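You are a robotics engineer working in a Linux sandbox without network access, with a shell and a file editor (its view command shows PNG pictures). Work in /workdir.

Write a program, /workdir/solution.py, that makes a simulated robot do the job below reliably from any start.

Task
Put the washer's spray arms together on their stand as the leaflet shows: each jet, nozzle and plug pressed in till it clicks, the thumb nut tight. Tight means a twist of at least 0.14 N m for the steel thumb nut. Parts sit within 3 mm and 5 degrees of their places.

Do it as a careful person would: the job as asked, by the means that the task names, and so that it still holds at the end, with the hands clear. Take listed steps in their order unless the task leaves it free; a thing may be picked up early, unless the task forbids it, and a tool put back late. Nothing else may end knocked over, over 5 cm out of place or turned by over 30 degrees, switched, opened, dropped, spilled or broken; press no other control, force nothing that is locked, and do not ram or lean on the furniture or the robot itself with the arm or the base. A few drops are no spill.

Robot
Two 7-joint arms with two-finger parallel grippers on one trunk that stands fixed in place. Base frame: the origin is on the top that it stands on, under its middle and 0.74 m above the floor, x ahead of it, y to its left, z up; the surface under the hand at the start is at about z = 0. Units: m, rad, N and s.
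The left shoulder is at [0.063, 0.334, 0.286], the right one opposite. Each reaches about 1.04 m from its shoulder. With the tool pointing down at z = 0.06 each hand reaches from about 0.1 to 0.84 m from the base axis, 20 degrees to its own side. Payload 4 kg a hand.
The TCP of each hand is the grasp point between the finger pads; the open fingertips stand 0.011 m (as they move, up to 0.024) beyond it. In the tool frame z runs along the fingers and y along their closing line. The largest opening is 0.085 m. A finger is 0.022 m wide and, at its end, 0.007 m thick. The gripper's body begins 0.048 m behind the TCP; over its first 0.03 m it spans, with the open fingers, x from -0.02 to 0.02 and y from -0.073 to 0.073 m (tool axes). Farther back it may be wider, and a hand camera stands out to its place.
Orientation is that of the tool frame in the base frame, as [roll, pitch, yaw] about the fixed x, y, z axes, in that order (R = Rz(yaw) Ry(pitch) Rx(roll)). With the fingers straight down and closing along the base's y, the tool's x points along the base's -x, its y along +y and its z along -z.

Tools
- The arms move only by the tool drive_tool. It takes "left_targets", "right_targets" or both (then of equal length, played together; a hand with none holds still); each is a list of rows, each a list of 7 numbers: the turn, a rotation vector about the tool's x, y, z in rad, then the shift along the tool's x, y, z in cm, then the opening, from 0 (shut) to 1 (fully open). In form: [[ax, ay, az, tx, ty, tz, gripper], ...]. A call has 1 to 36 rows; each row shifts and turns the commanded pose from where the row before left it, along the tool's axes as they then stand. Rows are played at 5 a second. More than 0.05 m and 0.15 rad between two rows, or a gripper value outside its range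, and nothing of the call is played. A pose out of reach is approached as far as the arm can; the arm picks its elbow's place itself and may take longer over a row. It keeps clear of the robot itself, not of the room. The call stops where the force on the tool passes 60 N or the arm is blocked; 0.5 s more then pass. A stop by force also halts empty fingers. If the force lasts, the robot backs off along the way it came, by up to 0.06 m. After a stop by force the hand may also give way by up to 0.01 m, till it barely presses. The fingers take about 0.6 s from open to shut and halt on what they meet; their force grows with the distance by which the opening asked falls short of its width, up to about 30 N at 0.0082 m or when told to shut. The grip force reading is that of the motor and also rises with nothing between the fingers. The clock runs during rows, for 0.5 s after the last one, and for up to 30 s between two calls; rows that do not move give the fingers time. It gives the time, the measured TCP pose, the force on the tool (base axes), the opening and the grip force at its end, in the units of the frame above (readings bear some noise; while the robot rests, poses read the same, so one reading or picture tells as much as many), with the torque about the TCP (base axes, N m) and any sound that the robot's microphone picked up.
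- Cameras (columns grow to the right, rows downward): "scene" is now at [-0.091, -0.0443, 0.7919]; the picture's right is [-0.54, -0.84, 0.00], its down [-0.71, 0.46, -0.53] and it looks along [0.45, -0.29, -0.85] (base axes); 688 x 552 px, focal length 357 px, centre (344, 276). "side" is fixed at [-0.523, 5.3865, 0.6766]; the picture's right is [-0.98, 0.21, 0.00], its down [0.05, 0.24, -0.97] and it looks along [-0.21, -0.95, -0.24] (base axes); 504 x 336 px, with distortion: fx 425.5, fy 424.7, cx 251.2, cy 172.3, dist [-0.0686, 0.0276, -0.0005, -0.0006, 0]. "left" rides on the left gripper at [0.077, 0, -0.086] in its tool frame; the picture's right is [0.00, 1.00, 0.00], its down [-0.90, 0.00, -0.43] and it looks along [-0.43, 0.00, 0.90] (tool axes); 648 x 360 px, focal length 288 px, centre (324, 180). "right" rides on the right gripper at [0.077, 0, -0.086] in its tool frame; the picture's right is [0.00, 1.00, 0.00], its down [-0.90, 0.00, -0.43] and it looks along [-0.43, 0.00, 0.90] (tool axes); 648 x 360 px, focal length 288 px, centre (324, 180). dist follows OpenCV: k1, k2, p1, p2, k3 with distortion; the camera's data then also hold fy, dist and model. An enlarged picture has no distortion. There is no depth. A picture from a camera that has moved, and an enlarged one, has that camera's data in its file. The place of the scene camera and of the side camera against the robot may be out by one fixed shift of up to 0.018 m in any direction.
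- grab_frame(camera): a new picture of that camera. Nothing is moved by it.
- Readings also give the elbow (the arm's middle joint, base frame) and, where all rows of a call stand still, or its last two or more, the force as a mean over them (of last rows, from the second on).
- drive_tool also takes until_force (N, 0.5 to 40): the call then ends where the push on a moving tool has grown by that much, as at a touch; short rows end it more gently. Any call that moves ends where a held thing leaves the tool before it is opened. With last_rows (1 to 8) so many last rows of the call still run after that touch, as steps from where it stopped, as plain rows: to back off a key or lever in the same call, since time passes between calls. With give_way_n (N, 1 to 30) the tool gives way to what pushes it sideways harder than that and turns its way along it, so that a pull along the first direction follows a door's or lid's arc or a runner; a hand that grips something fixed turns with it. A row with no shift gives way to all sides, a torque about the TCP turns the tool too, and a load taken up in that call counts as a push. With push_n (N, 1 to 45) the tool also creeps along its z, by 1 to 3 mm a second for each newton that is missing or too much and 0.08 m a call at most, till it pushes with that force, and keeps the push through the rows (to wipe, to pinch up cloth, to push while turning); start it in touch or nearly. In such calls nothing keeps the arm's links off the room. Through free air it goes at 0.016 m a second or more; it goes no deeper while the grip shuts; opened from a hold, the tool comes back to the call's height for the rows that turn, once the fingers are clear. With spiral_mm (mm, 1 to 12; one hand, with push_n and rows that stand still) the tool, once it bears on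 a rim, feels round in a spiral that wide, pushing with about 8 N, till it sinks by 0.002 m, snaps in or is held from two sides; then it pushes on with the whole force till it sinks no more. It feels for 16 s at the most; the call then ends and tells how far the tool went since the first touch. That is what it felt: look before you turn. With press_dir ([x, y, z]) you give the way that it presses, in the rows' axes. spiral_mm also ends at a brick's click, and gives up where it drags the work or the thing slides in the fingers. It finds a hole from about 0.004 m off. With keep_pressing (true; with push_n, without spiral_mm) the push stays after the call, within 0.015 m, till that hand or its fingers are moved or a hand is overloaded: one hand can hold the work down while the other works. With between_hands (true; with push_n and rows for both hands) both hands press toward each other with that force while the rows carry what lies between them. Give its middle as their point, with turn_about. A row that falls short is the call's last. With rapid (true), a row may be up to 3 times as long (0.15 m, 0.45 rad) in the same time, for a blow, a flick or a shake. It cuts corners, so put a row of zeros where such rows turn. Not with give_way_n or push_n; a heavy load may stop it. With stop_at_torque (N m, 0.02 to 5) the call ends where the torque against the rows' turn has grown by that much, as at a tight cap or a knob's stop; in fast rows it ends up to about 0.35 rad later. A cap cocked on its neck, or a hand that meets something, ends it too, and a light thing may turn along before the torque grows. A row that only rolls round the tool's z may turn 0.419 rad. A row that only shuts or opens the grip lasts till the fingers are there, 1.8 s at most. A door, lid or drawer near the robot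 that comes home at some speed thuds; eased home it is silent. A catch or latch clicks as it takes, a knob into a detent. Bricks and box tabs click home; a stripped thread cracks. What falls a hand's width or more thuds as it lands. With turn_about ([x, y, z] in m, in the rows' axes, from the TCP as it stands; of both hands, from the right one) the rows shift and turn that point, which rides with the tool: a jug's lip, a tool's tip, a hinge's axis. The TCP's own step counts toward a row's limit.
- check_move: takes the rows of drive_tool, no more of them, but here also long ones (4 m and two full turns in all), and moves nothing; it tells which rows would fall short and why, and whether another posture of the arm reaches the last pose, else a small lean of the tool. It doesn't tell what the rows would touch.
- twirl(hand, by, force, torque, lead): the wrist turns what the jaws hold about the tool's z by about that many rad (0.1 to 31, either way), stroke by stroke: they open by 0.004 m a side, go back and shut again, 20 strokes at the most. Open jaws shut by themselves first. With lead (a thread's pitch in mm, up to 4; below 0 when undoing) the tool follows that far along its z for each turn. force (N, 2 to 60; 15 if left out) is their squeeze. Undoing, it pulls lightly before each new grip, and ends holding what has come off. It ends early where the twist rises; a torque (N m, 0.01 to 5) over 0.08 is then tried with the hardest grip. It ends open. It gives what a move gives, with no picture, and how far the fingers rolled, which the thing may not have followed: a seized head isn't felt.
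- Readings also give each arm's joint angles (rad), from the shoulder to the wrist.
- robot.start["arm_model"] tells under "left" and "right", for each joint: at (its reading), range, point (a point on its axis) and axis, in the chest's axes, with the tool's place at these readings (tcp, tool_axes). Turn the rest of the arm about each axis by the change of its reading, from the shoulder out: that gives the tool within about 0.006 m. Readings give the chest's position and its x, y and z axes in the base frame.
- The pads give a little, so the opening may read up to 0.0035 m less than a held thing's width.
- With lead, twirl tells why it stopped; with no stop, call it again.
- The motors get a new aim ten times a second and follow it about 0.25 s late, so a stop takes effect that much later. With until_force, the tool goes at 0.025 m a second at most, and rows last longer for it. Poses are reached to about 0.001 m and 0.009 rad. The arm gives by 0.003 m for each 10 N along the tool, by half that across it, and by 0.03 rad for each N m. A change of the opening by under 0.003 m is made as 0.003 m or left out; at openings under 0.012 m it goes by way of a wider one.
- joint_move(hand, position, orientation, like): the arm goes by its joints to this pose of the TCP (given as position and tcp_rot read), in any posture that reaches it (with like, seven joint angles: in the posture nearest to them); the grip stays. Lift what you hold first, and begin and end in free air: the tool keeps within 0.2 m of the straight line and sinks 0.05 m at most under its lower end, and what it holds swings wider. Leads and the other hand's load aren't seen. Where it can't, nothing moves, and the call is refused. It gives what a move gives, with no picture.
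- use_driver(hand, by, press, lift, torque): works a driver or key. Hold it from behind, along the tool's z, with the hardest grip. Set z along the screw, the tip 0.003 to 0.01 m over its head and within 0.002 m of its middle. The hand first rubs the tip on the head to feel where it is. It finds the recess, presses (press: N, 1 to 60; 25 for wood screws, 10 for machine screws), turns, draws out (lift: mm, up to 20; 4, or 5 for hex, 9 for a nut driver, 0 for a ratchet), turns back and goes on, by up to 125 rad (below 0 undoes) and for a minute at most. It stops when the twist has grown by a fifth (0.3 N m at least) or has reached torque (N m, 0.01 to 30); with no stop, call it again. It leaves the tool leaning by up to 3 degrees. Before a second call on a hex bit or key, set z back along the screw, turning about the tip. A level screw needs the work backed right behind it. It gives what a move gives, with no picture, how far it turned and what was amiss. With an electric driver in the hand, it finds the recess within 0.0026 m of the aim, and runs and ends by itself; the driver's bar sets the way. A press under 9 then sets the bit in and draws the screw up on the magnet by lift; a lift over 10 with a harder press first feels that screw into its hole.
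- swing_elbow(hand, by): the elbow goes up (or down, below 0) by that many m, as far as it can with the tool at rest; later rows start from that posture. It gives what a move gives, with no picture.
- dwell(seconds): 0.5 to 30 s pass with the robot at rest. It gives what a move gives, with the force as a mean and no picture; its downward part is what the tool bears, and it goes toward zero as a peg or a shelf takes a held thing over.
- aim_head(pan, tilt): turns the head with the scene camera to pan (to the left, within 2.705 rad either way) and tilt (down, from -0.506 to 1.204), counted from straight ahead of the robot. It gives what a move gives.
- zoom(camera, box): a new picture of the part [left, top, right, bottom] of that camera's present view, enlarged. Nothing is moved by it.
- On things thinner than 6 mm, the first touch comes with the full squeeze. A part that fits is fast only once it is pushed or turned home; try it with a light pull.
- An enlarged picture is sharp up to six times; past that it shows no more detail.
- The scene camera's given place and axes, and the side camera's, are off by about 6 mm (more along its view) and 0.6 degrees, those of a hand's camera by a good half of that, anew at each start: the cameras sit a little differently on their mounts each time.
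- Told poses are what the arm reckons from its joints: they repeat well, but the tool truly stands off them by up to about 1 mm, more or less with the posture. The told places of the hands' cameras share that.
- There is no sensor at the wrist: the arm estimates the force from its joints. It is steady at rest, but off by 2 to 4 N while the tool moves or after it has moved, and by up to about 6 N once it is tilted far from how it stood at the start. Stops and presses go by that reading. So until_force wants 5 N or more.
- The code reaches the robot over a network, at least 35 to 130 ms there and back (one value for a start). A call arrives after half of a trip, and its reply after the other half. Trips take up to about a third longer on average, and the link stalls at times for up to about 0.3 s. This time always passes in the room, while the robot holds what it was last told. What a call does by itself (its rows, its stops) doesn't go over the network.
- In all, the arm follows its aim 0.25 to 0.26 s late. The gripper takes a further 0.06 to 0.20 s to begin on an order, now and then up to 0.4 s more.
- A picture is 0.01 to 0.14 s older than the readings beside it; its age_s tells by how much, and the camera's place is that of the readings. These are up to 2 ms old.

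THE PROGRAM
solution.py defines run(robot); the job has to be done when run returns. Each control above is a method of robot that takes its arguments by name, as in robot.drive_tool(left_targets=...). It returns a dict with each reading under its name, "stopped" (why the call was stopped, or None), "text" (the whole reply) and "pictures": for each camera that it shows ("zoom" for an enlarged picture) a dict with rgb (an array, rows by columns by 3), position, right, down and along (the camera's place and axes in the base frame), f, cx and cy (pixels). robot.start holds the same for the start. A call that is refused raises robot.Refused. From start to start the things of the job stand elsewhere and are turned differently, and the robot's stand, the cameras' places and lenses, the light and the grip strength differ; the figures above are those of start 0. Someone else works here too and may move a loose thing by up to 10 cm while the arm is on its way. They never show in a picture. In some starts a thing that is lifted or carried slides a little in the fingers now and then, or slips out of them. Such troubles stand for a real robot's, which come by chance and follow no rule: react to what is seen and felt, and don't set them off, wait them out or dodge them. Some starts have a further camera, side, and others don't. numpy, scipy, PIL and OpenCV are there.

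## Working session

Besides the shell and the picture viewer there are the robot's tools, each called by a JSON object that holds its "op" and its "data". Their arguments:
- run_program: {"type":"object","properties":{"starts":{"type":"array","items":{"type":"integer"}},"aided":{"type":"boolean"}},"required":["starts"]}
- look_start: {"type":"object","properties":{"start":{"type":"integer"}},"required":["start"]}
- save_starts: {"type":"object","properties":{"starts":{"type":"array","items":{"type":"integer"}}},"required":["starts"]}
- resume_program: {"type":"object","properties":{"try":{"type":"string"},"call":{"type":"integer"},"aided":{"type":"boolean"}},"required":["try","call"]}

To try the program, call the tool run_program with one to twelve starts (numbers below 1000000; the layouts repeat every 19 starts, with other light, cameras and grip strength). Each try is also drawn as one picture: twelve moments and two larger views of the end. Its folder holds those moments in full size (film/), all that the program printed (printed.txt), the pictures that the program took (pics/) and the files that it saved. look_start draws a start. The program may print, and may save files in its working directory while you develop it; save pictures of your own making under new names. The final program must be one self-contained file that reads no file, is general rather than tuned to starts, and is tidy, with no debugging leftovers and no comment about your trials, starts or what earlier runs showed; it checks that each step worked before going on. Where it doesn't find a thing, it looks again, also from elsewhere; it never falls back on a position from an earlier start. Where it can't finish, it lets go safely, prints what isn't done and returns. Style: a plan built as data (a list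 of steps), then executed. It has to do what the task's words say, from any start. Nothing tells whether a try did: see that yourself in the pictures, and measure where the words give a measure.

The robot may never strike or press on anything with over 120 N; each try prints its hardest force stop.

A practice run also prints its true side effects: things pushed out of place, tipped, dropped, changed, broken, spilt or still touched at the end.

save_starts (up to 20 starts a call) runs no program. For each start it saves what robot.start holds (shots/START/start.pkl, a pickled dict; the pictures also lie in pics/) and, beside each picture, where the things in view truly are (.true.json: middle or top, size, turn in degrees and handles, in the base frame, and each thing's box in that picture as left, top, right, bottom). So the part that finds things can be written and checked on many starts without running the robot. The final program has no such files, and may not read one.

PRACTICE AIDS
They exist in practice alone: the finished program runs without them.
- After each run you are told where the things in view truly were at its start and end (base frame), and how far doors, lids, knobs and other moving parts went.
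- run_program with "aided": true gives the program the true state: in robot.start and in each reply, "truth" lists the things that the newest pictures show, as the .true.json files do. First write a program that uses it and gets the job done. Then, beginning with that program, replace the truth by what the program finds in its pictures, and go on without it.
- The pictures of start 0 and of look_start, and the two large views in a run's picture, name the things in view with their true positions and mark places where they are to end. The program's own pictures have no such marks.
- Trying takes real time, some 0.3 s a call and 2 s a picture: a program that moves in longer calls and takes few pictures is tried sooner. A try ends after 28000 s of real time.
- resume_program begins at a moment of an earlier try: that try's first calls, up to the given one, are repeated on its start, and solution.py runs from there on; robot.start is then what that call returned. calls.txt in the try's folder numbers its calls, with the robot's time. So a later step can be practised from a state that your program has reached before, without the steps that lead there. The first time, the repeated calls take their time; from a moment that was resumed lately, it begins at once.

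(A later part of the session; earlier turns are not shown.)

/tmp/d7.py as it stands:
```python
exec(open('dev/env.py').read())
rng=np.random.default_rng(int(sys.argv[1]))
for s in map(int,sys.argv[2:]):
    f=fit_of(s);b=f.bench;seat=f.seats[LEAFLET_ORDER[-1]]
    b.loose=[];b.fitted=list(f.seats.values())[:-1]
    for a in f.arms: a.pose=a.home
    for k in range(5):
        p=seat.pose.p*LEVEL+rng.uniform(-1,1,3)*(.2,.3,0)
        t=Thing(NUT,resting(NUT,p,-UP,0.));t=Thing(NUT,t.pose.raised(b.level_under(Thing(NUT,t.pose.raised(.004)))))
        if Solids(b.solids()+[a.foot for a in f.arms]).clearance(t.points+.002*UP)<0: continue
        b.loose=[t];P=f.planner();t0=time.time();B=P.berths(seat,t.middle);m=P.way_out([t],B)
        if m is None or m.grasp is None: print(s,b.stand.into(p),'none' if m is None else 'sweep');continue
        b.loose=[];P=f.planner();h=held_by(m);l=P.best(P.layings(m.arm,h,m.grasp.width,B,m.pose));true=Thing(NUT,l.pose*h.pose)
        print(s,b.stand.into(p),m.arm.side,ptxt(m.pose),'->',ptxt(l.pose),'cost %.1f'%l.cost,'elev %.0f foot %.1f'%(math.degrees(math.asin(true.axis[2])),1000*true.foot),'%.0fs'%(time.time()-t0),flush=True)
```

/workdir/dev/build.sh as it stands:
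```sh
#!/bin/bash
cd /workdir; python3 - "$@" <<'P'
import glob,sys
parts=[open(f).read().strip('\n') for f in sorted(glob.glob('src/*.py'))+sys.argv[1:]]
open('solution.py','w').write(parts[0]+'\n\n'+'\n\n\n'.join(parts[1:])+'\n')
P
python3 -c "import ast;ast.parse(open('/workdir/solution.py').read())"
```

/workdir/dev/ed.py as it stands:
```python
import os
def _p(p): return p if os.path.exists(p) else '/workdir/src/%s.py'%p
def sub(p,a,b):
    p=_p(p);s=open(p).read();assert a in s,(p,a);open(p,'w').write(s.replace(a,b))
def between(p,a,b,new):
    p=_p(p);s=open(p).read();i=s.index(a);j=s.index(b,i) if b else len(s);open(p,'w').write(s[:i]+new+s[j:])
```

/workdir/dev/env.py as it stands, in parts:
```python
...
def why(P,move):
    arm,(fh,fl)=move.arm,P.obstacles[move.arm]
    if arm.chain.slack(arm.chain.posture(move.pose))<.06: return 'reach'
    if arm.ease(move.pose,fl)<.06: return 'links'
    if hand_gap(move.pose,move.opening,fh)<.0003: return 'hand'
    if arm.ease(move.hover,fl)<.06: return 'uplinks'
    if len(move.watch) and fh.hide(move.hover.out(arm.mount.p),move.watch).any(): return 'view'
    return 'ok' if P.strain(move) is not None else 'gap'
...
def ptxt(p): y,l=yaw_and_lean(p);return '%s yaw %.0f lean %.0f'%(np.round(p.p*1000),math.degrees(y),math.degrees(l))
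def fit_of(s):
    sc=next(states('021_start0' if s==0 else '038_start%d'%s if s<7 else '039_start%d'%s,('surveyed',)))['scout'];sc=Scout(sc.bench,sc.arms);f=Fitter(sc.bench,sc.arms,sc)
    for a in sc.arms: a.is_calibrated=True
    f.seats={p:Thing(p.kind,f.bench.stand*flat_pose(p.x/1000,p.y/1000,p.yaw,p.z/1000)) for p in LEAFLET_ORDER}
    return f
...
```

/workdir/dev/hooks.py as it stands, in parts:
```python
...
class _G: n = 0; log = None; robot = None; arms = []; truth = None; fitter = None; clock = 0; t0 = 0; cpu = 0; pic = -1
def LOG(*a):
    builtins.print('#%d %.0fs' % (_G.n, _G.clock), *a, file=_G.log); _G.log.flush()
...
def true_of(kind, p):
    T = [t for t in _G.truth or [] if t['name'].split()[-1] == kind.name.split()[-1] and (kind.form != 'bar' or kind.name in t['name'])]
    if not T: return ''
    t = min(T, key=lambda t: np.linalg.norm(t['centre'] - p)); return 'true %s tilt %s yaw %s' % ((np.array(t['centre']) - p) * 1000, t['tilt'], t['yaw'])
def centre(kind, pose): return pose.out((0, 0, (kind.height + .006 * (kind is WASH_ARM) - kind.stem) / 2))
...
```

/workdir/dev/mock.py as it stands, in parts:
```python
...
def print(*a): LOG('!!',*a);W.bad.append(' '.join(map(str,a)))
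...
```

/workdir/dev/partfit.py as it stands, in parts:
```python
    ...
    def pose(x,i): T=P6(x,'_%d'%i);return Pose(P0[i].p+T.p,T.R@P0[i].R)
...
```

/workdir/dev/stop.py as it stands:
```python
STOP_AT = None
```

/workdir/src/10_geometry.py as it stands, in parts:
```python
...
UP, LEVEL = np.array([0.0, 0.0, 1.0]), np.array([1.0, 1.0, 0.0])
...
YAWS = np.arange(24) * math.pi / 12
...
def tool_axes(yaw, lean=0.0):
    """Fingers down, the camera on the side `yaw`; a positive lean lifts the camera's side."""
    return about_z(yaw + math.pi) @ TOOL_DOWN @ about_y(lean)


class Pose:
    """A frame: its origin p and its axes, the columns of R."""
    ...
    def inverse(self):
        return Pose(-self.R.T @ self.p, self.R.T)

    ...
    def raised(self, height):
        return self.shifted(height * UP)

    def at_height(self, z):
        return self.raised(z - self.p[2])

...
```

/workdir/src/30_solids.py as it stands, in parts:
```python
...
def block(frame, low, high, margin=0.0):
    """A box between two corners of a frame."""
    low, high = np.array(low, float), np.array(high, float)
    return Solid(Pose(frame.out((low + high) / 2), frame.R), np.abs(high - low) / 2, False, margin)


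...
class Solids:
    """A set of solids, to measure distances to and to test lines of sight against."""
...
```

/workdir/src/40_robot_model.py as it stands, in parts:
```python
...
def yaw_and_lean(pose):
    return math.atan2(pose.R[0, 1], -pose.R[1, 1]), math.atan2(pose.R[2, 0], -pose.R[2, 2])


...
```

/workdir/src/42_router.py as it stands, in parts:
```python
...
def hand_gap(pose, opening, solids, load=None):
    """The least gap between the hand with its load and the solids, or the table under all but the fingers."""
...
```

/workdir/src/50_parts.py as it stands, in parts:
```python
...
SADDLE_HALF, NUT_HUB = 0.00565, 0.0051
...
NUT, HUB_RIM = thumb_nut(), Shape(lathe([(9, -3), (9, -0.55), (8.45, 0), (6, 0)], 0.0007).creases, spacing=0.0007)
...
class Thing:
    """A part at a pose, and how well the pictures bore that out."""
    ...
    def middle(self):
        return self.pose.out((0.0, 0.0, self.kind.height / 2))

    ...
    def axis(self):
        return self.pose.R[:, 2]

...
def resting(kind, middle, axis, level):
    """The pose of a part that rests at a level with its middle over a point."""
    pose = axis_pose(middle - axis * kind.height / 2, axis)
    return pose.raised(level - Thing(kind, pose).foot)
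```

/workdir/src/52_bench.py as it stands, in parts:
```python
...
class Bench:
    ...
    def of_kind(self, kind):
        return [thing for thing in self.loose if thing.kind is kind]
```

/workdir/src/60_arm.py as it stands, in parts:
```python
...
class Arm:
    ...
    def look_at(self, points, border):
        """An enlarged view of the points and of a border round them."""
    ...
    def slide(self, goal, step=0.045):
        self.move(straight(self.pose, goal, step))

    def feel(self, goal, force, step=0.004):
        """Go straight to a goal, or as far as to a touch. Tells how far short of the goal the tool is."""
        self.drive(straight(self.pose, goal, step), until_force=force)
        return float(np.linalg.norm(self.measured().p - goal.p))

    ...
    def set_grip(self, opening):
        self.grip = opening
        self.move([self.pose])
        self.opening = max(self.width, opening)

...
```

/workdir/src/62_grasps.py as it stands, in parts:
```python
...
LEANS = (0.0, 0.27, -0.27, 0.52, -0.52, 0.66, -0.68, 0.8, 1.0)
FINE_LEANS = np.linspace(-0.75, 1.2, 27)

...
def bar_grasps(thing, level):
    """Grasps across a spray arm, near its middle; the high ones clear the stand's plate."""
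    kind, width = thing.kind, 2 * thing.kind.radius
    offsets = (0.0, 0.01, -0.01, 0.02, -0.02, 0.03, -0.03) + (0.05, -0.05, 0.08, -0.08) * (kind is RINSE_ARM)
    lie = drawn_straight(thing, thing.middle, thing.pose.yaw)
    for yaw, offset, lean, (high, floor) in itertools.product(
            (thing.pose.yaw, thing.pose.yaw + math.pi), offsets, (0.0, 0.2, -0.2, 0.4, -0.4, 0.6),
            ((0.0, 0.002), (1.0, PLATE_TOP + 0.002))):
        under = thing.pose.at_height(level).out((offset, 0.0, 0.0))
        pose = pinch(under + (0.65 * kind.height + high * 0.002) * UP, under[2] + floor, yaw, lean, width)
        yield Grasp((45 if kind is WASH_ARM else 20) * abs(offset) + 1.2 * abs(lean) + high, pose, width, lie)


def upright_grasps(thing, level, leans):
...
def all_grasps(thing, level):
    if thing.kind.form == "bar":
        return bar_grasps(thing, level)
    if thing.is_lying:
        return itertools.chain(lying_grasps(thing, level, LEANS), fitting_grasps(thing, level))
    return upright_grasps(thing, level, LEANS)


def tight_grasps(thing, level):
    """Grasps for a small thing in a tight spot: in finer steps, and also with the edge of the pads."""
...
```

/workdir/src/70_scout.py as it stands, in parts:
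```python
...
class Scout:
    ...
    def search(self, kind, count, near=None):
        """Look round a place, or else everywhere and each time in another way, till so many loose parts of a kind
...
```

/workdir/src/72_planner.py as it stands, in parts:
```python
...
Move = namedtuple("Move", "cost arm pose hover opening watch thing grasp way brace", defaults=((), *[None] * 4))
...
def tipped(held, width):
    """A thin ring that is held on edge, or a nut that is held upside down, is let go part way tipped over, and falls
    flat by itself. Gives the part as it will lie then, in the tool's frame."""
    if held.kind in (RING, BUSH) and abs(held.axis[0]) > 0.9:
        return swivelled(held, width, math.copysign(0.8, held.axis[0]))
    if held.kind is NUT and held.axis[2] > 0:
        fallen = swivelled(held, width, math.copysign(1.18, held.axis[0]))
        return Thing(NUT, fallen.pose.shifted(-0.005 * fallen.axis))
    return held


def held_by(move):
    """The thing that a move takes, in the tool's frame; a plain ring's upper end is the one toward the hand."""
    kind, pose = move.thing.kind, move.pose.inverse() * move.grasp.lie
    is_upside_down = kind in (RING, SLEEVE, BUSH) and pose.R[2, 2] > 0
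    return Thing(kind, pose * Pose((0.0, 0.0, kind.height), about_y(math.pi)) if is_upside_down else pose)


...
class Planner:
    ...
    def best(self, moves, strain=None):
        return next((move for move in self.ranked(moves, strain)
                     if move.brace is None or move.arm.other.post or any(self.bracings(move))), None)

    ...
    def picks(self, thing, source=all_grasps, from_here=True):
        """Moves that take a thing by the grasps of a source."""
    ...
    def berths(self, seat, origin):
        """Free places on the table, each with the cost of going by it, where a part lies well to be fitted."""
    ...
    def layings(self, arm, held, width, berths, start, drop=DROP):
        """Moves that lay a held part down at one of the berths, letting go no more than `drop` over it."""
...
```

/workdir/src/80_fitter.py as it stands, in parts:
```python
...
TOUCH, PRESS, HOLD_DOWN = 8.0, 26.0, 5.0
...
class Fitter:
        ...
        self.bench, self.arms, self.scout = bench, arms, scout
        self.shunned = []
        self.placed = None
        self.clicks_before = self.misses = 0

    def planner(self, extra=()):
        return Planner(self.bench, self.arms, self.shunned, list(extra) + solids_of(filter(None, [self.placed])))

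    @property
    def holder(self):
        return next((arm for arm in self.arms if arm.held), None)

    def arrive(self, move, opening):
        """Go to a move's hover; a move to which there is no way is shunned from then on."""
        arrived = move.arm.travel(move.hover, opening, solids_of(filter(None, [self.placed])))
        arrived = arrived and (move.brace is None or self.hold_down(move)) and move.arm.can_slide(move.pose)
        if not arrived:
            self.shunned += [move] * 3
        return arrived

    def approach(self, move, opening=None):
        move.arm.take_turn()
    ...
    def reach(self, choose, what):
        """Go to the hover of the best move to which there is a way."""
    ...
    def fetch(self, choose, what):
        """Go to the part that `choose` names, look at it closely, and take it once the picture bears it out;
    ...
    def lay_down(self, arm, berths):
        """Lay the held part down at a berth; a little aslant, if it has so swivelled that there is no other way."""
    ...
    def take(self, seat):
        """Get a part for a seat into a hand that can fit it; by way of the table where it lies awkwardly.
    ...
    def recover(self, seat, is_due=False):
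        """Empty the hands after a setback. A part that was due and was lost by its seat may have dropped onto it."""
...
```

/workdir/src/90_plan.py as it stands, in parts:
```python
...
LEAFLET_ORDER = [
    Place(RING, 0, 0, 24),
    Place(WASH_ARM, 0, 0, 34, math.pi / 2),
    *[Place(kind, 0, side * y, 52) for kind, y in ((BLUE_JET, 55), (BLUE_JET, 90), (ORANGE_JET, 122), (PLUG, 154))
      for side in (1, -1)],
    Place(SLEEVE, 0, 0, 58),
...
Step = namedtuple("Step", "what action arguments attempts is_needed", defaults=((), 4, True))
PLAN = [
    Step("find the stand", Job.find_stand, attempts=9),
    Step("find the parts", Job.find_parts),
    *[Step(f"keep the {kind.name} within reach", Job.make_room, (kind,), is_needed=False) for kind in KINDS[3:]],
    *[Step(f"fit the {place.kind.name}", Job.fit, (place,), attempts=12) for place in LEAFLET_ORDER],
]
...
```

```bash
cd /workdir && python3 - <<'E'
exec(open('dev/ed.py').read())
sub('72_planner','math.copysign(1.18, held.axis[0])','math.copysign(1.2, held.axis[0])')
sub('72_planner','-0.005 * fallen.axis','-0.016 * fallen.axis')
E
python3 /tmp/d7.py 1 0 2 4 > /tmp/a.txt & python3 /tmp/d7.py 2 8 11 16; wait; cat /tmp/a.txt
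```

```text
8 [-0.095 -0.121  0.   ] left [ 278. -120.   34.] yaw 75 lean 0 -> [ 223. -159.   28.] yaw 75 lean 0 cost 20.8 elev -90 foot 0.3 17s
8 [-0.163  0.06   0.   ] right [208.  65.  30.] yaw -60 lean 15 -> [221. 125.  30.] yaw -60 lean 15 cost 20.7 elev -90 foot 0.3 16s
8 [-0.125 -0.267  0.   ] left [ 249. -266.   28.] yaw 75 lean 0 -> [ 303. -199.   28.] yaw 75 lean 0 cost 20.8 elev -90 foot 0.3 16s
8 [0.063 0.037 0.   ] right [439.  49.  35.] yaw 75 lean -13 -> [538.  90.  30.] yaw 120 lean -13 cost 20.9 elev -90 foot 0.3 36s
11 [0.053 0.281 0.   ] right [431. 275.  30.] yaw -60 lean -15 -> [468. 195.  30.] yaw -60 lean -15 cost 20.8 elev -90 foot 0.3 15s
11 [-0.043 -0.188  0.   ] left [ 332. -189.   28.] yaw 60 lean 0 -> [ 265. -201.   28.] yaw 60 lean 0 cost 20.8 elev -90 foot 0.3 10s
11 [0.004 0.235 0.   ] right [380. 234.  28.] yaw -30 lean 0 -> [305. 199.  28.] yaw -30 lean 0 cost 20.8 elev -90 foot 0.3 11s
11 [-0.073  0.254  0.   ] right [302. 254.  28.] yaw -30 lean 0 -> [345. 199.  28.] yaw -30 lean 0 cost 20.8 elev -90 foot 0.3 11s
11 [ 0.078 -0.236  0.   ] left [ 453. -237.   28.] yaw 75 lean 0 -> [ 505. -201.   28.] yaw 75 lean 0 cost 20.8 elev -90 foot 0.3 20s
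16 [-0.12  0.23  0.  ] right [256.  80.  28.] yaw -75 lean 0 -> [346.  90.  28.] yaw -75 lean 0 cost 20.9 elev -90 foot 0.3 16s
16 [0.139 0.087 0.   ] left [515. -64.  28.] yaw 75 lean 0 -> [506.  49.  28.] yaw 75 lean 0 cost 20.9 elev -90 foot 0.3 13s
16 [0.006 0.056 0.   ] none
16 [-0.025  0.235  0.   ] right [350.  85.  28.] yaw -75 lean 0 -> [426.  90.  28.] yaw -75 lean 0 cost 20.8 elev -90 foot 0.3 16s
16 [ 0.132 -0.001  0.   ] right [ 512. -157.   29.] yaw 135 lean 38 -> [431.  44.  30.] yaw 135 lean 38 cost 21.0 elev -90 foot 0.3 11s
0 [0.005 0.27  0.   ] left [ 380. -179.   28.] yaw 75 lean 0 -> [ 385. -250.   28.] yaw 75 lean 0 cost 20.7 elev -90 foot 0.3 20s
0 [ 0.131 -0.054  0.   ] right [ 501. -510.   29.] yaw 45 lean 38 -> [ 420. -655.   30.] yaw 45 lean 38 cost 20.9 elev -90 foot 0.3 17s
0 [-0.189  0.152  0.   ] left [ 189. -293.   30.] yaw 60 lean -15 -> [ 228. -365.   30.] yaw 60 lean -15 cost 20.7 elev -90 foot 0.3 21s
0 [-0.068  0.173  0.   ] left [ 307. -277.   28.] yaw 30 lean 0 -> [ 225. -330.   28.] yaw 30 lean 0 cost 20.8 elev -90 foot 0.3 17s
2 [-0.019 -0.22   0.   ] left [ 357. -366.   30.] yaw 75 lean -15 -> [ 266. -347.   30.] yaw 75 lean -15 cost 20.8 elev -90 foot 0.3 13s
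2 [-0.119 -0.143  0.   ] left [ 256. -294.   28.] yaw 75 lean 0 -> [ 224. -191.   28.] yaw 75 lean 0 cost 20.7 elev -90 foot 0.3 12s
2 [0.185 0.135 0.   ] left [559. -16.  28.] yaw 180 lean 0 -> [504.  49.  28.] yaw 180 lean 0 cost 20.8 elev -90 foot 0.3 11s
2 [-0.089 -0.204  0.   ] left [ 286. -350.   30.] yaw 75 lean -15 -> [ 226. -307.   30.] yaw 75 lean -15 cost 20.9 elev -90 foot 0.3 10s
4 [ 0.006 -0.23   0.   ] left [ 281. -280.   28.] yaw 75 lean 0 -> [ 205. -250.   28.] yaw 75 lean 0 cost 20.8 elev -90 foot 0.3 11s
4 [-0.184  0.017  0.   ] left [ 98. -37.  30.] yaw -30 lean -17 -> [ 133. -134.   30.] yaw -30 lean -17 cost 20.7 elev -90 foot 0.3 16s
4 [-0.175  0.085  0.   ] right [103.  38.  30.] yaw 30 lean -15 -> [128. 113.  30.] yaw 30 lean -15 cost 20.8 elev -90 foot 0.3 14s
```

```bash
cd /workdir && cat > /tmp/d8.py <<'E'
exec(open('dev/env.py').read())
f=fit_of(11);b=f.bench;seat=f.seats[LEAFLET_ORDER[-1]]
b.loose=[];b.fitted=list(f.seats.values())[:-1]
for a in f.arms: a.pose=a.home
t=Thing(NUT,resting(NUT,np.array([.302,.254,0]),-UP,0.));b.loose=[t];P=f.planner();B=P.berths(seat,t.middle)
print(len(B),sum(c<20 for c,_ in B))
ms=list(P.picks(t));print(Counter((round(yaw_and_lean(m.pose)[1],2),why(P,m)) for m in ms if abs(yaw_and_lean(m.pose)[1])>.6))
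for L in (1.0,-.68):
    m=next((m for m in ms if abs(yaw_and_lean(m.pose)[1]-L)<.01 and why(P,m)=='ok'),None)
    if m:
        ls=list(P.layings(m.arm,held_by(m),m.grasp.width,[x for x in B if x[0]<20],m.pose))
        print(L,len(ls),ls and ptxt(ls[0].pose),Counter(why(P,l) for l in ls))
E
python3 /tmp/d8.py
```

```text
65 26
Counter({(1.0, 'reach'): 140, (0.66, 'reach'): 128, (0.8, 'reach'): 124, (-0.68, 'reach'): 84, (-0.68, 'ok'): 58, (0.66, 'ok'): 44, (0.8, 'ok'): 32, (1.0, 'links'): 24, (-0.68, 'hand'): 24, (0.8, 'links'): 20, (-0.68, 'links'): 20, (0.66, 'links'): 16, (0.8, 'hand'): 12, (1.0, 'ok'): 10, (1.0, 'uplinks'): 10, (1.0, 'hand'): 8, (-0.68, 'uplinks'): 6, (0.66, 'uplinks'): 4, (0.8, 'uplinks'): 4})
1.0 208 [352. 192.  24.] yaw -45 lean -54 Counter({'hand': 89, 'reach': 61, 'links': 58})
-0.68 208 [332. 199.  19.] yaw 0 lean 72 Counter({'reach': 149, 'links': 32, 'hand': 27})
```

```bash
cd /workdir && cat > /tmp/d8.py <<'E'
exec(open('dev/env.py').read())
S=Solids([block(Pose(),(5,5,0),(6,6,1))])
t=Thing(NUT,resting(NUT,np.zeros(3),-UP,0.))
for L in (-.75,-.68,.8,.9,1.0,1.05):
    g=next(iter(upright_grasps(t,0.,(L,))));held=Thing(NUT,g.pose.inverse()*g.lie)
    for el in (.3,.37,.45):
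        L2=L-math.copysign(math.pi/2+el,L);R=tool_axes(0.,L2)
        h=next(h for h in np.arange(0,.1,.001) if hand_gap(Pose((0,0,h),R),.04,S)>.0003)
        true=Thing(NUT,Pose((0,0,h),R)*held.pose)
        print(L,'gap %.4f'%hand_gap(g.pose,.037,S),el,'L2 %.2f tcp %.0f foot %.1f elev %.2f'%(L2,h*1000,1000*true.foot,math.asin(true.axis[2])))
E
python3 /tmp/d8.py
```

```text
-0.75 gap 0.0225 0.3 L2 1.12 tcp 20 foot 2.9 elev 0.30
-0.75 gap 0.0225 0.37 L2 1.19 tcp 27 foot 11.7 elev 0.37
-0.75 gap 0.0225 0.45 L2 1.27 tcp 35 foot 21.8 elev 0.45
-0.68 gap 0.0258 0.3 L2 1.19 tcp 27 foot 10.6 elev 0.30
-0.68 gap 0.0258 0.37 L2 1.26 tcp 34 foot 19.4 elev 0.37
-0.68 gap 0.0258 0.45 L2 1.34 tcp 41 foot 28.5 elev 0.45
0.8 gap 0.0220 0.3 L2 -1.07 tcp 45 foot 27.4 elev 0.30
0.8 gap 0.0220 0.37 L2 -1.14 tcp 53 foot 37.1 elev 0.37
0.8 gap 0.0220 0.45 L2 -1.22 tcp 64 foot 50.2 elev 0.45
0.9 gap 0.0187 0.3 L2 -0.97 tcp 33 foot 14.3 elev 0.30
0.9 gap 0.0187 0.37 L2 -1.04 tcp 42 foot 25.0 elev 0.37
0.9 gap 0.0187 0.45 L2 -1.12 tcp 51 foot 36.1 elev 0.45
1.0 gap 0.0151 0.3 L2 -0.87 tcp 22 foot 2.5 elev 0.30
1.0 gap 0.0151 0.37 L2 -0.94 tcp 30 foot 12.1 elev 0.37
1.0 gap 0.0151 0.45 L2 -1.02 tcp 39 foot 23.1 elev 0.45
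1.05 gap 0.0125 0.3 L2 -0.82 tcp 16 foot -3.8 elev 0.30
1.05 gap 0.0125 0.37 L2 -0.89 tcp 24 foot 5.8 elev 0.37
1.05 gap 0.0125 0.45 L2 -0.97 tcp 33 foot 16.7 elev 0.45
```

```bash
cd /workdir && python3 - <<'E'
exec(open('dev/ed.py').read())
sub('72_planner','math.copysign(1.2, held.axis[0])','math.copysign(1.15, held.axis[0])')
sub('72_planner','-0.016 * fallen.axis','-0.008 * fallen.axis')
sub('62_grasps','FINE_LEANS = np','TURNING_LEANS = (-0.9, -0.96, 1.12, 1.2)\nFINE_LEANS = np')
sub('62_grasps','''    kind, width = thing.kind, 2 * thing.kind.radius
    floor = level + max(0.0015, kind.height - 0.012)
    point = np.array([*thing.middle[:2], (floor + 2 * (level + kind.height)) / 3])
''','''    width, height = 2 * thing.kind.radius, thing.kind.height - NUT_HUB * thing.is_upturned_nut
    floor = level + max(0.0015, height - 0.012)
    point = np.array([*thing.middle[:2], (floor + 2 * (level + height)) / 3])
''')
sub('62_grasps','''    return upright_grasps(thing, level, LEANS)


def tight''','''    return upright_grasps(thing, level, LEANS + TURNING_LEANS * thing.is_upturned_nut)


def tight''')
sub('50_parts','''    @property
    def is_askew(self):''','''    @property
    def is_upturned_nut(self):
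        return self.kind is NUT and bool(self.axis[2] < 0)

    @property
    def is_askew(self):''')
E
python3 /tmp/d7.py 1 0 2 4 > /tmp/a.txt & python3 /tmp/d7.py 2 8 11 16; wait; cat /tmp/a.txt
```

```text
8 [-0.095 -0.121  0.   ] right [ 281. -130.   31.] yaw -75 lean -52 -> [ 469. -210.   22.] yaw 120 lean 63 cost 5.1 elev 24 foot 4.5 14s
8 [-0.163  0.06   0.   ] right [210.  71.  25.] yaw 90 lean -52 -> [195. 201.  22.] yaw -180 lean 63 cost 5.1 elev 24 foot 4.5 9s
8 [-0.125 -0.267  0.   ] right [ 257. -272.   25.] yaw -30 lean -52 -> [ 469. -210.   22.] yaw 120 lean 63 cost 5.1 elev 24 foot 4.5 9s
8 [0.063 0.037 0.   ] right [439.  47.  33.] yaw 75 lean -17 -> [539.  89.  28.] yaw 120 lean -17 cost 20.9 elev -90 foot 0.3 19s
11 [0.053 0.281 0.   ] left [431. 289.  25.] yaw 75 lean -52 -> [471. 209.  22.] yaw -120 lean 63 cost 4.9 elev 24 foot 4.5 11s
11 [-0.043 -0.188  0.   ] right [ 337. -197.   25.] yaw -60 lean -52 -> [ 508. -213.   22.] yaw 105 lean 63 cost 5.0 elev 24 foot 4.5 9s
11 [0.004 0.235 0.   ] left [387. 241.  25.] yaw 45 lean -52 -> [474. 207.  22.] yaw -135 lean 63 cost 4.8 elev 24 foot 4.5 10s
11 [-0.073  0.254  0.   ] right [311. 249.  25.] yaw -30 lean -52 -> [237. 236.  22.] yaw 165 lean 63 cost 4.7 elev 24 foot 4.5 10s
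11 [ 0.078 -0.236  0.   ] right [ 460. -244.   25.] yaw -45 lean -52 -> [ 545. -253.   22.] yaw 90 lean 63 cost 5.0 elev 24 foot 4.5 11s
16 [-0.12  0.23  0.  ] left [266.  83.  25.] yaw 15 lean -52 -> [436.  55.  22.] yaw -150 lean 63 cost 5.0 elev 24 foot 4.5 11s
16 [0.139 0.087 0.   ] left [515. -53.  25.] yaw 90 lean -52 -> [474.  58.  22.] yaw -135 lean 63 cost 4.6 elev 24 foot 4.5 11s
16 [0.006 0.056 0.   ] none
16 [-0.025  0.235  0.   ] left [359.  90.  25.] yaw 30 lean -52 -> [472.  60.  22.] yaw -120 lean 63 cost 4.7 elev 24 foot 4.5 11s
16 [ 0.132 -0.001  0.   ] left [ 510. -142.   25.] yaw 75 lean -52 -> [512.  60.  22.] yaw -120 lean 63 cost 4.9 elev 24 foot 4.5 7s
0 [0.005 0.27  0.   ] left [ 387. -172.   25.] yaw 45 lean -52 -> [ 534. -210.   22.] yaw 0 lean 63 cost 4.9 elev 24 foot 4.5 14s
0 [ 0.131 -0.054  0.   ] right [ 501. -513.   25.] yaw -120 lean -52 -> [ 455. -696.   22.] yaw 30 lean 63 cost 5.0 elev 24 foot 4.5 9s
0 [-0.189  0.152  0.   ] left [ 191. -289.   25.] yaw 60 lean -52 -> [ 548. -198.   22.] yaw -105 lean 63 cost 5.4 elev 24 foot 4.5 10s
0 [-0.068  0.173  0.   ] left [ 300. -269.   25.] yaw 135 lean -52 -> [ 545. -198.   22.] yaw -90 lean 63 cost 5.1 elev 24 foot 4.5 9s
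2 [-0.019 -0.22   0.   ] right [ 358. -381.   25.] yaw -75 lean -52 -> [ 541. -403.   22.] yaw 75 lean 63 cost 5.2 elev 24 foot 4.5 8s
2 [-0.119 -0.143  0.   ] right [ 265. -299.   25.] yaw -30 lean -52 -> [ 190. -202.   22.] yaw 120 lean 63 cost 5.5 elev 24 foot 4.5 10s
2 [0.185 0.135 0.   ] right [552.  -9.  25.] yaw 135 lean -52 -> [496.  57.  22.] yaw -45 lean 63 cost 4.7 elev 24 foot 4.5 9s
2 [-0.089 -0.204  0.   ] right [ 292. -362.   25.] yaw -45 lean -52 -> [ 224. -283.   22.] yaw 90 lean 63 cost 5.4 elev 24 foot 4.5 9s
4 [ 0.006 -0.23   0.   ] right [ 288. -287.   25.] yaw -45 lean -52 -> [ 413. -258.   22.] yaw 135 lean 63 cost 5.4 elev 24 foot 4.5 9s
4 [-0.184  0.017  0.   ] left [ 95. -35.  27.] yaw -30 lean -17 -> [ 129. -132.   28.] yaw -30 lean -17 cost 20.7 elev -90 foot 0.3 15s
4 [-0.175  0.085  0.   ] right [104.  44.  25.] yaw 60 lean -52 -> [ 410. -259.   22.] yaw 120 lean 63 cost 5.8 elev 24 foot 4.5 7s
```

```bash
cd /workdir && cat > dev/exp_flip.py <<'E'
# experiment: drop the nut upside down, forget it, find it and take it
def _snap(arm, thing, tag):
    v = arm.look_at(thing.points, 0.03); LOG('SNAP', tag, _G.pic, true_of(thing.kind, centre(thing.kind, thing.pose)))
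def _flip(job):
    f = job.fitter; b = f.bench; seat = job.seat = next(s for s in job.seats.values() if s.kind is NUT)
    f.recover(seat)
    B = [(c, t) for c, t in f.planner().berths(seat, b.of_kind(NUT)[0].middle) if t.axis[2] > 0]
    if b.of_kind(NUT)[0].axis[2] > 0:
        arm = f.fetch(lambda: f.planner().best(f.planner().picks(b.of_kind(NUT)[0], lambda t, l: upright_grasps(t, l, (-0.85,)))), 'nut')
        def moves():
            for c, t in B:
                for yaw in YAWS:
                    p = Pose(t.middle, tool_axes(yaw, 1.32)).at_height(0.042)
                    yield Move(c, arm, p, p.raised(0.03), 0.04, (), t)
        m = f.reach(lambda: f.planner().best(moves()), 'drop')
        arm.feel(m.pose, TOUCH); arm.held = None; arm.set_grip(0.05); arm.slide(m.hover)
        job.scout.search(NUT, 1, m.thing.middle)
    LOG('SEEN', [(x.merit, x.axis) for x in b.of_kind(NUT)], true_of(NUT, m.thing.middle))
    arm = f.take(seat); LOG('TAKEN'); f.lay_down(arm, B); _snap(arm, b.loose[-1], 'snap')
    LOG('END', [t for t in job.robot.zoom(camera='scene', box=[0, 0, 600, 500])['truth'] if 'nut' in t['name']])
PLAN[2:] = [Step('flip', _flip, (), 1, False), Step('flip', _flip, (), 1, False)]
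E
sed -i '/LOG(.END., \[t/d' dev/exp_flip.py
dev/build.sh dev/hooks.py dev/stop.py dev/exp_flip.py
```

```text
(no output)
```

{"op": "run_program", "data": {"starts": [35,40], "aided": true}}

```text
start 35: the program ran to its end; ended at 290 s after 140 calls; force stops 0; side effects: none; picture: runs/056_start35/film.png
truly, at the start (base frame, m): bearing ring middle [0.109, 0.235, 0.005], turned -45.0 degrees; wide wash arm middle [0.172, -0.111, 0.012], turned 83.0 degrees; spacer sleeve middle [0.542, -0.199, 0.011], turned -29.0 degrees; narrow rinse arm middle [0.269, -0.374, 0.008], turned -115.0 degrees; brass bush middle [0.379, -0.524, 0.004], turned 14.0 degrees; steel thumb nut middle [0.593, -0.486, 0.008], turned -99.0 degrees; red rinse nozzle middle [0.436, -0.348, 0.007], turned 110.0 degrees; red rinse nozzle middle [0.423, -0.284, 0.013], turned 12.0 degrees; red rinse nozzle middle [0.549, -0.282, 0.007], turned -1.0 degrees; red rinse nozzle middle [0.481, -0.393, 0.007], turned -113.0 degrees; blue wash jet middle [0.416, 0.323, 0.009], turned -68.0 degrees; blue wash jet middle [0.147, 0.093, 0.009], turned 125.0 degrees; blue wash jet middle [0.671, 0.124, 0.009], turned 68.0 degrees; blue wash jet middle [0.521, -0.04, 0.009], turned 134.0 degrees; orange wash jet middle [0.336, -0.227, 0.015], turned -12.0 degrees; orange wash jet middle [0.431, 0.125, 0.009], turned 105.0 degrees
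truly, at the end (base frame, m): bearing ring middle [0.109, 0.235, 0.005], turned -45.0 degrees; wide wash arm middle [0.172, -0.111, 0.012], turned 83.0 degrees; spacer sleeve middle [0.542, -0.199, 0.011], turned -29.0 degrees; narrow rinse arm middle [0.269, -0.374, 0.008], turned -115.0 degrees; brass bush middle [0.379, -0.524, 0.004], turned 14.0 degrees; steel thumb nut middle [0.545, -0.51, 0.008], turned 124.0 degrees; red rinse nozzle middle [0.436, -0.348, 0.007], turned 110.0 degrees; red rinse nozzle middle [0.423, -0.284, 0.013], turned 12.0 degrees; red rinse nozzle middle [0.549, -0.282, 0.007], turned -1.0 degrees; red rinse nozzle middle [0.481, -0.393, 0.007], turned -113.0 degrees; blue wash jet middle [0.416, 0.323, 0.009], turned -68.0 degrees; blue wash jet middle [0.147, 0.093, 0.009], turned 125.0 degrees; blue wash jet middle [0.671, 0.124, 0.009], turned 68.0 degrees; blue wash jet middle [0.521, -0.04, 0.009], turned 134.0 degrees; orange wash jet middle [0.336, -0.227, 0.015], turned -12.0 degrees; orange wash jet middle [0.431, 0.125, 0.009], turned 105.0 degrees
#33 counts [1, 1, 1, 1, 1, 1, 2, 2, 4, 4] 2
#138 The spray arms are put together.

start 40: the program ran to its end; ended at 351 s after 134 calls; force stops 0; side effects: none; picture: runs/056_start40/film.png
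truly, at the start (base frame, m): bearing ring middle [0.506, -0.012, 0.005], turned 155.0 degrees; wide wash arm middle [0.393, 0.13, 0.012], turned -1.0 degrees; spacer sleeve middle [0.163, -0.274, 0.011], turned 7.0 degrees; narrow rinse arm middle [0.42, -0.366, 0.008], turned -91.0 degrees; brass bush middle [0.393, -0.509, 0.004], turned -68.0 degrees; steel thumb nut middle [0.466, -0.431, 0.008], turned 85.0 degrees; red rinse nozzle middle [0.301, -0.322, 0.007], turned -54.0 degrees; red rinse nozzle middle [0.265, -0.386, 0.007], turned 178.0 degrees; red rinse nozzle middle [0.527, -0.459, 0.007], turned -21.0 degrees; red rinse nozzle middle [0.137, -0.217, 0.007], turned 174.0 degrees; blue wash jet middle [0.145, 0.043, 0.009], turned 172.0 degrees; blue wash jet middle [0.211, -0.034, 0.009], turned -143.0 degrees; blue wash jet middle [0.324, 0.357, 0.009], turned 90.0 degrees; blue wash jet middle [0.359, -0.068, 0.015], turned -147.0 degrees; orange wash jet middle [0.188, 0.167, 0.009], turned -143.0 degrees; orange wash jet middle [0.439, 0.025, 0.009], turned 11.0 degrees
truly, at the end (base frame, m): bearing ring middle [0.506, -0.012, 0.005], turned 155.0 degrees; wide wash arm middle [0.393, 0.13, 0.012], turned -1.0 degrees; spacer sleeve middle [0.163, -0.274, 0.011], turned 7.0 degrees; narrow rinse arm middle [0.42, -0.366, 0.008], turned -91.0 degrees; brass bush middle [0.393, -0.509, 0.004], turned -68.0 degrees; steel thumb nut middle [0.682, -0.442, 0.008], turned -39.0 degrees; red rinse nozzle middle [0.301, -0.322, 0.007], turned -54.0 degrees; red rinse nozzle middle [0.265, -0.386, 0.007], turned 178.0 degrees; red rinse nozzle middle [0.527, -0.459, 0.007], turned -21.0 degrees; red rinse nozzle middle [0.137, -0.217, 0.007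], turned 174.0 degrees; blue wash jet middle [0.145, 0.043, 0.009], turned 172.0 degrees; blue wash jet middle [0.211, -0.034, 0.009], turned -143.0 degrees; blue wash jet middle [0.324, 0.357, 0.009], turned 90.0 degrees; blue wash jet middle [0.359, -0.068, 0.015], turned -147.0 degrees; orange wash jet middle [0.188, 0.167, 0.009], turned -143.0 degrees; orange wash jet middle [0.439, 0.025, 0.009], turned 11.0 degrees
#26 counts [1, 1, 1, 1, 1, 1, 2, 2, 4, 4] 2
#126 flip: the right arm was stopped: stopped (right hand): the held thing left the tool; the commanded pose is now the measured one
#127 the thumb nut has slipped from the fingers
#133 The spray arms are put together.
```

```bash
cd /workdir && for s in 35 40; do awk -F'[# ]' '$2>35 && $2<240' runs/056_start$s*/log.txt | grep -v 'survey pic.*boards 2 $' | grep -v 'feel\|390. \|berths' | cut -c1-140 | head -50; done
```

```text
#36 94s  travel left True [472.9 100.  256.6] yaw 180 lean 15 0.1s
#40 96s mount [-0.3  1.6 -7.4] sup 0.82
#42 96s STEP flip  real 123 cpu 40
#47 120s  travel right True [ 588.9 -492.7   62.8] yaw -120 lean -49 0.2s
#49 120s   survey pic 22 2.1s loose 18 boards 2 ['m0.64 [-1.2 -3.5 -0. ] true [0.7 2.  0.1] tilt 0 yaw -99.0']
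#54 128s  gripped thumb nut -0.85 cost 0.85 w 29.5
#54 128s REFUSED joint_move it found no way there; nothing moved
#57 140s  travel right True [ 624.9 -429.9   72. ] yaw 60 lean 76 0.2s
#61 144s  search thumb nut 1 [ 0.6 -0.4  0. ]
#62 149s  travel right True [ 548.5 -451.5  256.6] yaw 45 lean 15 0.1s
#64 149s SEEN [(0.6276028774821634, array([ 0.,  0., -1.]))] true [  2.1 -21.1   0. ] tilt 180 yaw -142.0
#67 175s  travel right True [ 616.7 -454.9   59.8] yaw -165 lean -52 0.1s
#69 175s   survey pic 25 1.3s loose 18 boards 2 ['m0.48 [ 0.6  0.8 -0.4] true [-0.2  0.5  0.8] tilt 180 yaw -142.0']
#75 186s  gripped thumb nut -0.90 cost 0.90 w 29.5
#75 186s REFUSED joint_move it found no way there; nothing moved
#78 198s  travel right True [ 541.8 -441.3   52.2] yaw 75 lean 60 0.3s
#82 202s  laid down [ 170. -280.    8.]
#85 209s  travel right True [ 544.9 -429.9   62.6] yaw 75 lean 0 0.2s
#87 209s   survey pic 26 1.8s loose 18 boards 2 ['m0.62 [-4.7 -8.1  0.3] true [-0.2 -0.  -0.3] tilt 0 yaw -125.0']
#92 217s  gripped thumb nut 0.00 cost 0.10 w 29.5
#92 217s TAKEN
#97 221s  laid down [ 170. -280.    8.]
#98 221s SNAP snap 27 true [-0.9 -0.1  0. ] tilt 0 yaw -124.0
#98 221s STEP flip  real 280 cpu 71
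#101 230s  travel right True [ 542.4 -420.8   62.8] yaw 105 lean -49 0.1s
#103 230s   survey pic 28 1.5s loose 18 boards 2 ['m0.47 [-1.4  2.1  0.1] true [ 0.5 -2.2 -0.1] tilt 0 yaw -124.0']
#109 237s  gripped thumb nut -0.85 cost 0.85 w 29.3
#113 249s  travel right True [ 624.9 -429.9   72. ] yaw 60 lean 76 0.5s
#117 253s  search thumb nut 1 [ 0.6 -0.4  0. ]
#118 258s  travel right True [ 548.5 -451.5  256.6] yaw 45 lean 15 0.1s
#120 258s SEEN [(0.7632951472295154, array([-0.,  0.,  1.]))] true [ -1.9 -49.1   0. ] tilt 0 yaw 124.0
#122 272s  travel right True [ 623.1 -480.7   62.6] yaw 45 lean 0 0.1s
#124 272s   survey pic 31 1.4s loose 18 boards 2 ['m0.67 [0.3 1.8 0.8] true [-0.5 -0.1 -0.4] tilt 0 yaw 124.0']
#130 280s  gripped thumb nut 0.00 cost 0.00 w 29.3
#130 280s TAKEN
#132 282s  travel right True [ 544.9 -509.9   57.5] yaw 45 lean 0 0.1s
#136 286s  laid down [ 170. -360.    8.]
#137 286s SNAP snap 32 true [ 0.1 -0.1  0. ] tilt 0 yaw 124.0
#137 286s STEP take the hands away  real 370 cpu 87
#138 290s !! The spray arms are put together.
#138 290s END real 373 cpu 87
#38 143s  travel left True [ 468.5 -423.9   62.8] yaw 75 lean -49 0.2s
#40 143s   survey pic 20 1.9s loose 18 boards 2 ['m0.66 [ 0.2  3.  -0. ] true [-0.2 -1.1  0.3] tilt 0 yaw 85.0']
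#46 152s  gripped thumb nut -0.85 cost 1.12 w 29.1
#49 165s  travel left True [ 465.6 -510.2   72. ] yaw -45 lean 76 0.3s
#53 169s  search thumb nut 1 [ 0.5 -0.5  0. ]
#58 187s  travel right True [ 348.5 -548.5  256.6] yaw -45 lean 15 0.1s
#60 187s SEEN [(0.5562686157137993, array([ 0.,  0., -1.]))] true [11.4 -9.8  0. ] tilt 180 yaw 121.0
#62 208s  travel right True [ 469.2 -525.6   59.8] yaw -135 lean -52 0.1s
#64 208s   survey pic 23 2.7s loose 18 boards 2 ['m0.46 [ 1.1 -0.8 -0.4] true [-0.5 -0.8  0.8] tilt 180 yaw 121.0']
#69 221s  gripped thumb nut -0.90 cost 0.90 w 28.9
#73 233s  travel right True [ 545.6 -498.4   51.9] yaw -90 lean 61 0.4s
#77 237s  laid down [ 170. -360.    8.]
#80 246s  travel right True [ 545.6 -510.2   62.6] yaw -90 lean 0 0.3s
#82 246s   survey pic 24 2.2s loose 18 boards 2 ['m0.65 [ 0.4 13.3  0.1] true [-0.   0.9 -0.1] tilt 0 yaw -165.0']
#88 255s  gripped thumb nut 0.00 cost 0.01 w 28.9
#88 255s TAKEN
#90 258s  travel right True [ 585.6 -430.2   57.8] yaw -90 lean 0 0.1s
#94 262s  laid down [ 210. -280.    8.]
#95 262s SNAP snap 25 true [0.4 1.2 0. ] tilt 0 yaw -165.0
#95 262s STEP flip  real 312 cpu 73
#98 269s  travel right True [ 585.6 -439.6   62.8] yaw -90 lean -49 0.1s
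#100 269s   survey pic 26 2.1s loose 18 boards 2 ['m0.66 [-0.4 -1.2  0.3] true [ 0.7  2.4 -0.3] tilt 0 yaw -165.0']
#105 278s  gripped thumb nut -0.85 cost 0.85 w 28.9
#105 278s REFUSED joint_move it found no way there; nothing moved
#108 290s  travel right True [ 665.6 -430.2   72. ] yaw 60 lean 76 0.1s
#112 294s  search thumb nut 1 [ 0.7 -0.4  0. ]
#113 299s  travel right True [ 648.5 -551.5  256.6] yaw 45 lean 15 0.1s
#115 299s SEEN [(0.6514857024657524, array([ 0.,  0., -1.]))] true [-3.6 -6.8  0. ] tilt 180 yaw -44.0
#117 320s  travel right True [ 657.1 -447.4   59.8] yaw -105 lean -52 0.1s
#119 320s   survey pic 29 1.8s loose 18 boards 2 ['m0.47 [ 1.8  1.5 -0.4] true [ 0.5 -1.   1.2] tilt 180 yaw -44.0']
#125 332s  gripped thumb nut -0.90 cost 0.90 w 18.5
#126 333s >> joint_move {'hand': 'right', 'position': [0.5797083768936195, -0.4404544311891965, 0.2720847697815143], 'like': [-0.72935941509
#126 333s !! flip: the right arm was stopped: stopped (right hand): the held thing left the tool; the commanded pose is now the measured one
#126 333s STEP take the hands away  real 405 cpu 96
#127 334s !! the thumb nut has slipped from the fingers
#127 334s  search thumb nut 1 [ 0.7 -0.4  0. ]
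#129 339s  travel right True [ 700.  -427.1  256.6] yaw -90 lean 15 0.1s
#133 351s !! The spray arms are put together.
#133 351s END real 425 cpu 102
```

```bash
cd /workdir && dev/build.sh && awk 'length>120{print FILENAME":"FNR": "length": "$0}' src/*.py | cut -c1-200; python3 - <<'E'
import ast,re,collections
s=open('/workdir/solution.py').read();t=ast.parse(s)
words=collections.Counter(re.findall(r'[A-Za-z_]\w*',s))
names=set()
for n in ast.walk(t):
    if isinstance(n,(ast.FunctionDef,ast.ClassDef)): names.add(n.name)
    if isinstance(n,ast.Name) and isinstance(n.ctx,ast.Store): names.add(n.id)
    if isinstance(n,ast.Attribute) and isinstance(n.ctx,ast.Store): names.add(n.attr)
    if isinstance(n,ast.alias): names.add(n.asname or n.name)
print([n for n in names if words[n]<2])
# unused arguments and locals
for f in ast.walk(t):
    if isinstance(f,ast.FunctionDef):
        used={n.id for n in ast.walk(f) if isinstance(n,ast.Name) and isinstance(n.ctx,ast.Load)}
        st={n.id for n in ast.walk(f) if isinstance(n,ast.Name) and isinstance(n.ctx,ast.Store)}|{a.arg for a in f.args.args}
        u=[x for x in st-used if x not in('_','self')]
        if u: print(f.name,u)
E
cat src/00_head.py; sed -n 38,80p src/74_gauges.py
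```

```text
src/30_solids.py:91: 122:         misses = np.sum(offsets * offsets, 1)[:, None] - shares * (2 * offsets @ rays.T - shares * np.sum(rays * rays, 1))
src/32_shapes.py:93: 122:             faces = [(0.0, bottom + chamfer, low, outward), (0.0, top - chamfer, outward, high), (chamfer, top, high, UP)]
src/34_fit.py:101: 121:             scores += np.einsum("kni,ni->k", view.sample(field, pixels, cv2.BORDER_CONSTANT), doubled * weights[:, None])
src/40_robot_model.py:94: 121:         pitch = math.atan2(math.hypot(x, y), z) - math.atan2(self.fore * math.sin(bend), self.upper + self.fore * cosine)
src/40_robot_model.py:112: 124:         levers = 1000 * np.array([self.forward(joints + step)[0].out(point) - tool.out(point) for step in np.eye(7) / 1000])
src/42_router.py:83: 124:             poses.append(Pose(self.chain.shoulder + radius * heading(bearing), tool_axes(bearing + roll)).at_height(height))
src/54_detect.py:27: 123:         starts = scan(STAND, [flat_pose(*place[:2], a) for a in (-0.06, 0, 0.06)], [view], (0.03, 0.03, 0), 0.003, count=3)
src/54_detect.py:31: 121:         leaflet = best_fit(LEAFLET, starts, [view], freedom((0.01, 0.01, 0.002), (0.005, 0.01, 0.04)), reaches=(4, 3, 2))
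src/62_grasps.py:61: 121:     stemward, floor = math.atan2(-thing.axis[1], -thing.axis[0]), max(level + FINGER_GAP, centre[2] - 0.55 * kind.height)
src/72_planner.py:142: 121:         return [move._replace(watch=[top + 0.002 * UP], brace=self.brace(seat)) for move in self.touches(self.arms, top)]
src/72_planner.py:174: 123:             for arm, (slanted, hover), (narrow, gap) in itertools.product(self.arms, hovers, ((0.0, 0.012), (0.3, 0.007))):
src/72_planner.py:214: 121:             for goal in rolled(held, berth.pose) if berth.is_lying else [berth.pose * flat_pose(0, 0, a) for a in turns]:
src/72_planner.py:266: 122:                 for arm, hover in itertools.product(self.arms, (pose.raised(0.035), pose.shifted(-0.045 * pose.R[:, 2]))):
src/74_gauges.py:21: 122:     near = search(np.linspace(-0.09, 0.09, 7) if held.kind.form == "bar" else np.linspace(-0.4, 0.4, 9), [0.0], held.pose)
src/80_fitter.py:339: 122:             self.grip(self.reach(lambda: self.planner().shifting_pick([thing], berths), f"take out the {seat.kind.name}"))
src/80_fitter.py:436: 126:             is_home = self.press(seat) if kind.form == "peg" else self.tighten(seat) if kind is NUT else self.check(seat, arm)
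['__add__', '__mul__']
undo ['seat']
"""Put the washer's spray arms together on their stand, as the leaflet shows."""
import contextlib
import copy
import functools
import heapq
import itertools
import math
import re
from collections import namedtuple

import cv2
import numpy as np
from scipy import ndimage
from scipy.spatial.transform import Rotation
    frame = Pose(seat.pose.p)
    shapes = [thing.kind.shape.at(frame.inverse() * thing.pose) for thing in marks]
    others = solids_of(thing for thing in bench.fitted + bench.loose if thing not in marks)
    if seat.kind.form == "peg":
        others += moved(STAND.solids, bench.stand)
    else:
        shapes.append(STAND.at(frame.inverse() * bench.stand))
    shape, screen = sum(shapes[1:], shapes[0]), Solids(others)
    starts = [frame] + scan(shape, [frame], [view], (0.004, 0.004, 0.0), 0.0008, screen, count=2)
    result = best_fit(shape, starts, [view], twists, screen, prior=frame)
    return result._replace(pose=result.pose * frame.inverse() * seat.pose)


def measure_hole(bench, view, peg, shown):
    """Where a view shows the rim of a hole that is about at a pose, with a held peg near it."""
    rim = bore(0, 0, 0, HOLE_RADII[peg.kind is NOZZLE], 0.0004)
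    small = solids_of(thing for thing in [peg] + bench.fitted + bench.loose if thing.kind.form != "bar")
    screen = Solids(moved(STAND.solids, bench.stand) + [solid._replace(half=solid.half + 0.0008) for solid in small])
    starts = [shown] + scan(rim, [shown], [view], (0.004, 0.004, 0.0), 0.0004, screen, count=5)
    return best_fit(rim, starts, [view], freedom((0.002, 0.002, 0.0)), screen, (4, 3, 2), shown, 0.02)


def measure_seated(bench, view, seat, most):
    """A part on its spindle or in its hole, no more than `most` over its seat; the seat; and the height between."""
    covered = copy.copy(view)
    covered.screen = Solids(view.screen.members + seat.solids() + moved(seat.solids(), Pose(most * UP / 2)))
    shown = measure_seat(bench, covered, seat).pose
    screen = Solids(moved(STAND.solids, bench.stand) + solids_of(bench.fitted + bench.loose))
    starts = scan(seat.kind.shape, [shown.raised(most / 2)], [view], (0, 0, most / 2 + 0.001), 0.0006, screen, count=3)
    result = best_fit(seat.kind.shape, starts, [view], freedom((0.0004, 0.0004, 0.002), (0.03, 0.03, 0.01)), screen)
    return result, shown, float(shown.into(result.pose.out(seat.kind.ends))[:, 2].max())


def measure_toppled(view, seat):
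    """A peg that has keeled over in the mouth of its hole."""
    lift = seat.kind.radius * math.sin(TOPPLED)
    leaning = Pose((0.001 + lift * math.tan(TOPPLED), 0.0, lift), about_y(TOPPLED))
    starts = scan(seat.kind.shape, [seat.pose * flat_pose(0, 0, yaw) * leaning for yaw in YAWS], [view],
                  (0.003, 0.003, 0.0), 0.0008, count=4)
    return best_fit(seat.kind.shape, starts, [view], freedom((0.001, 0.001, 0.0005), (0.1, 0.1, 0.1)))
```

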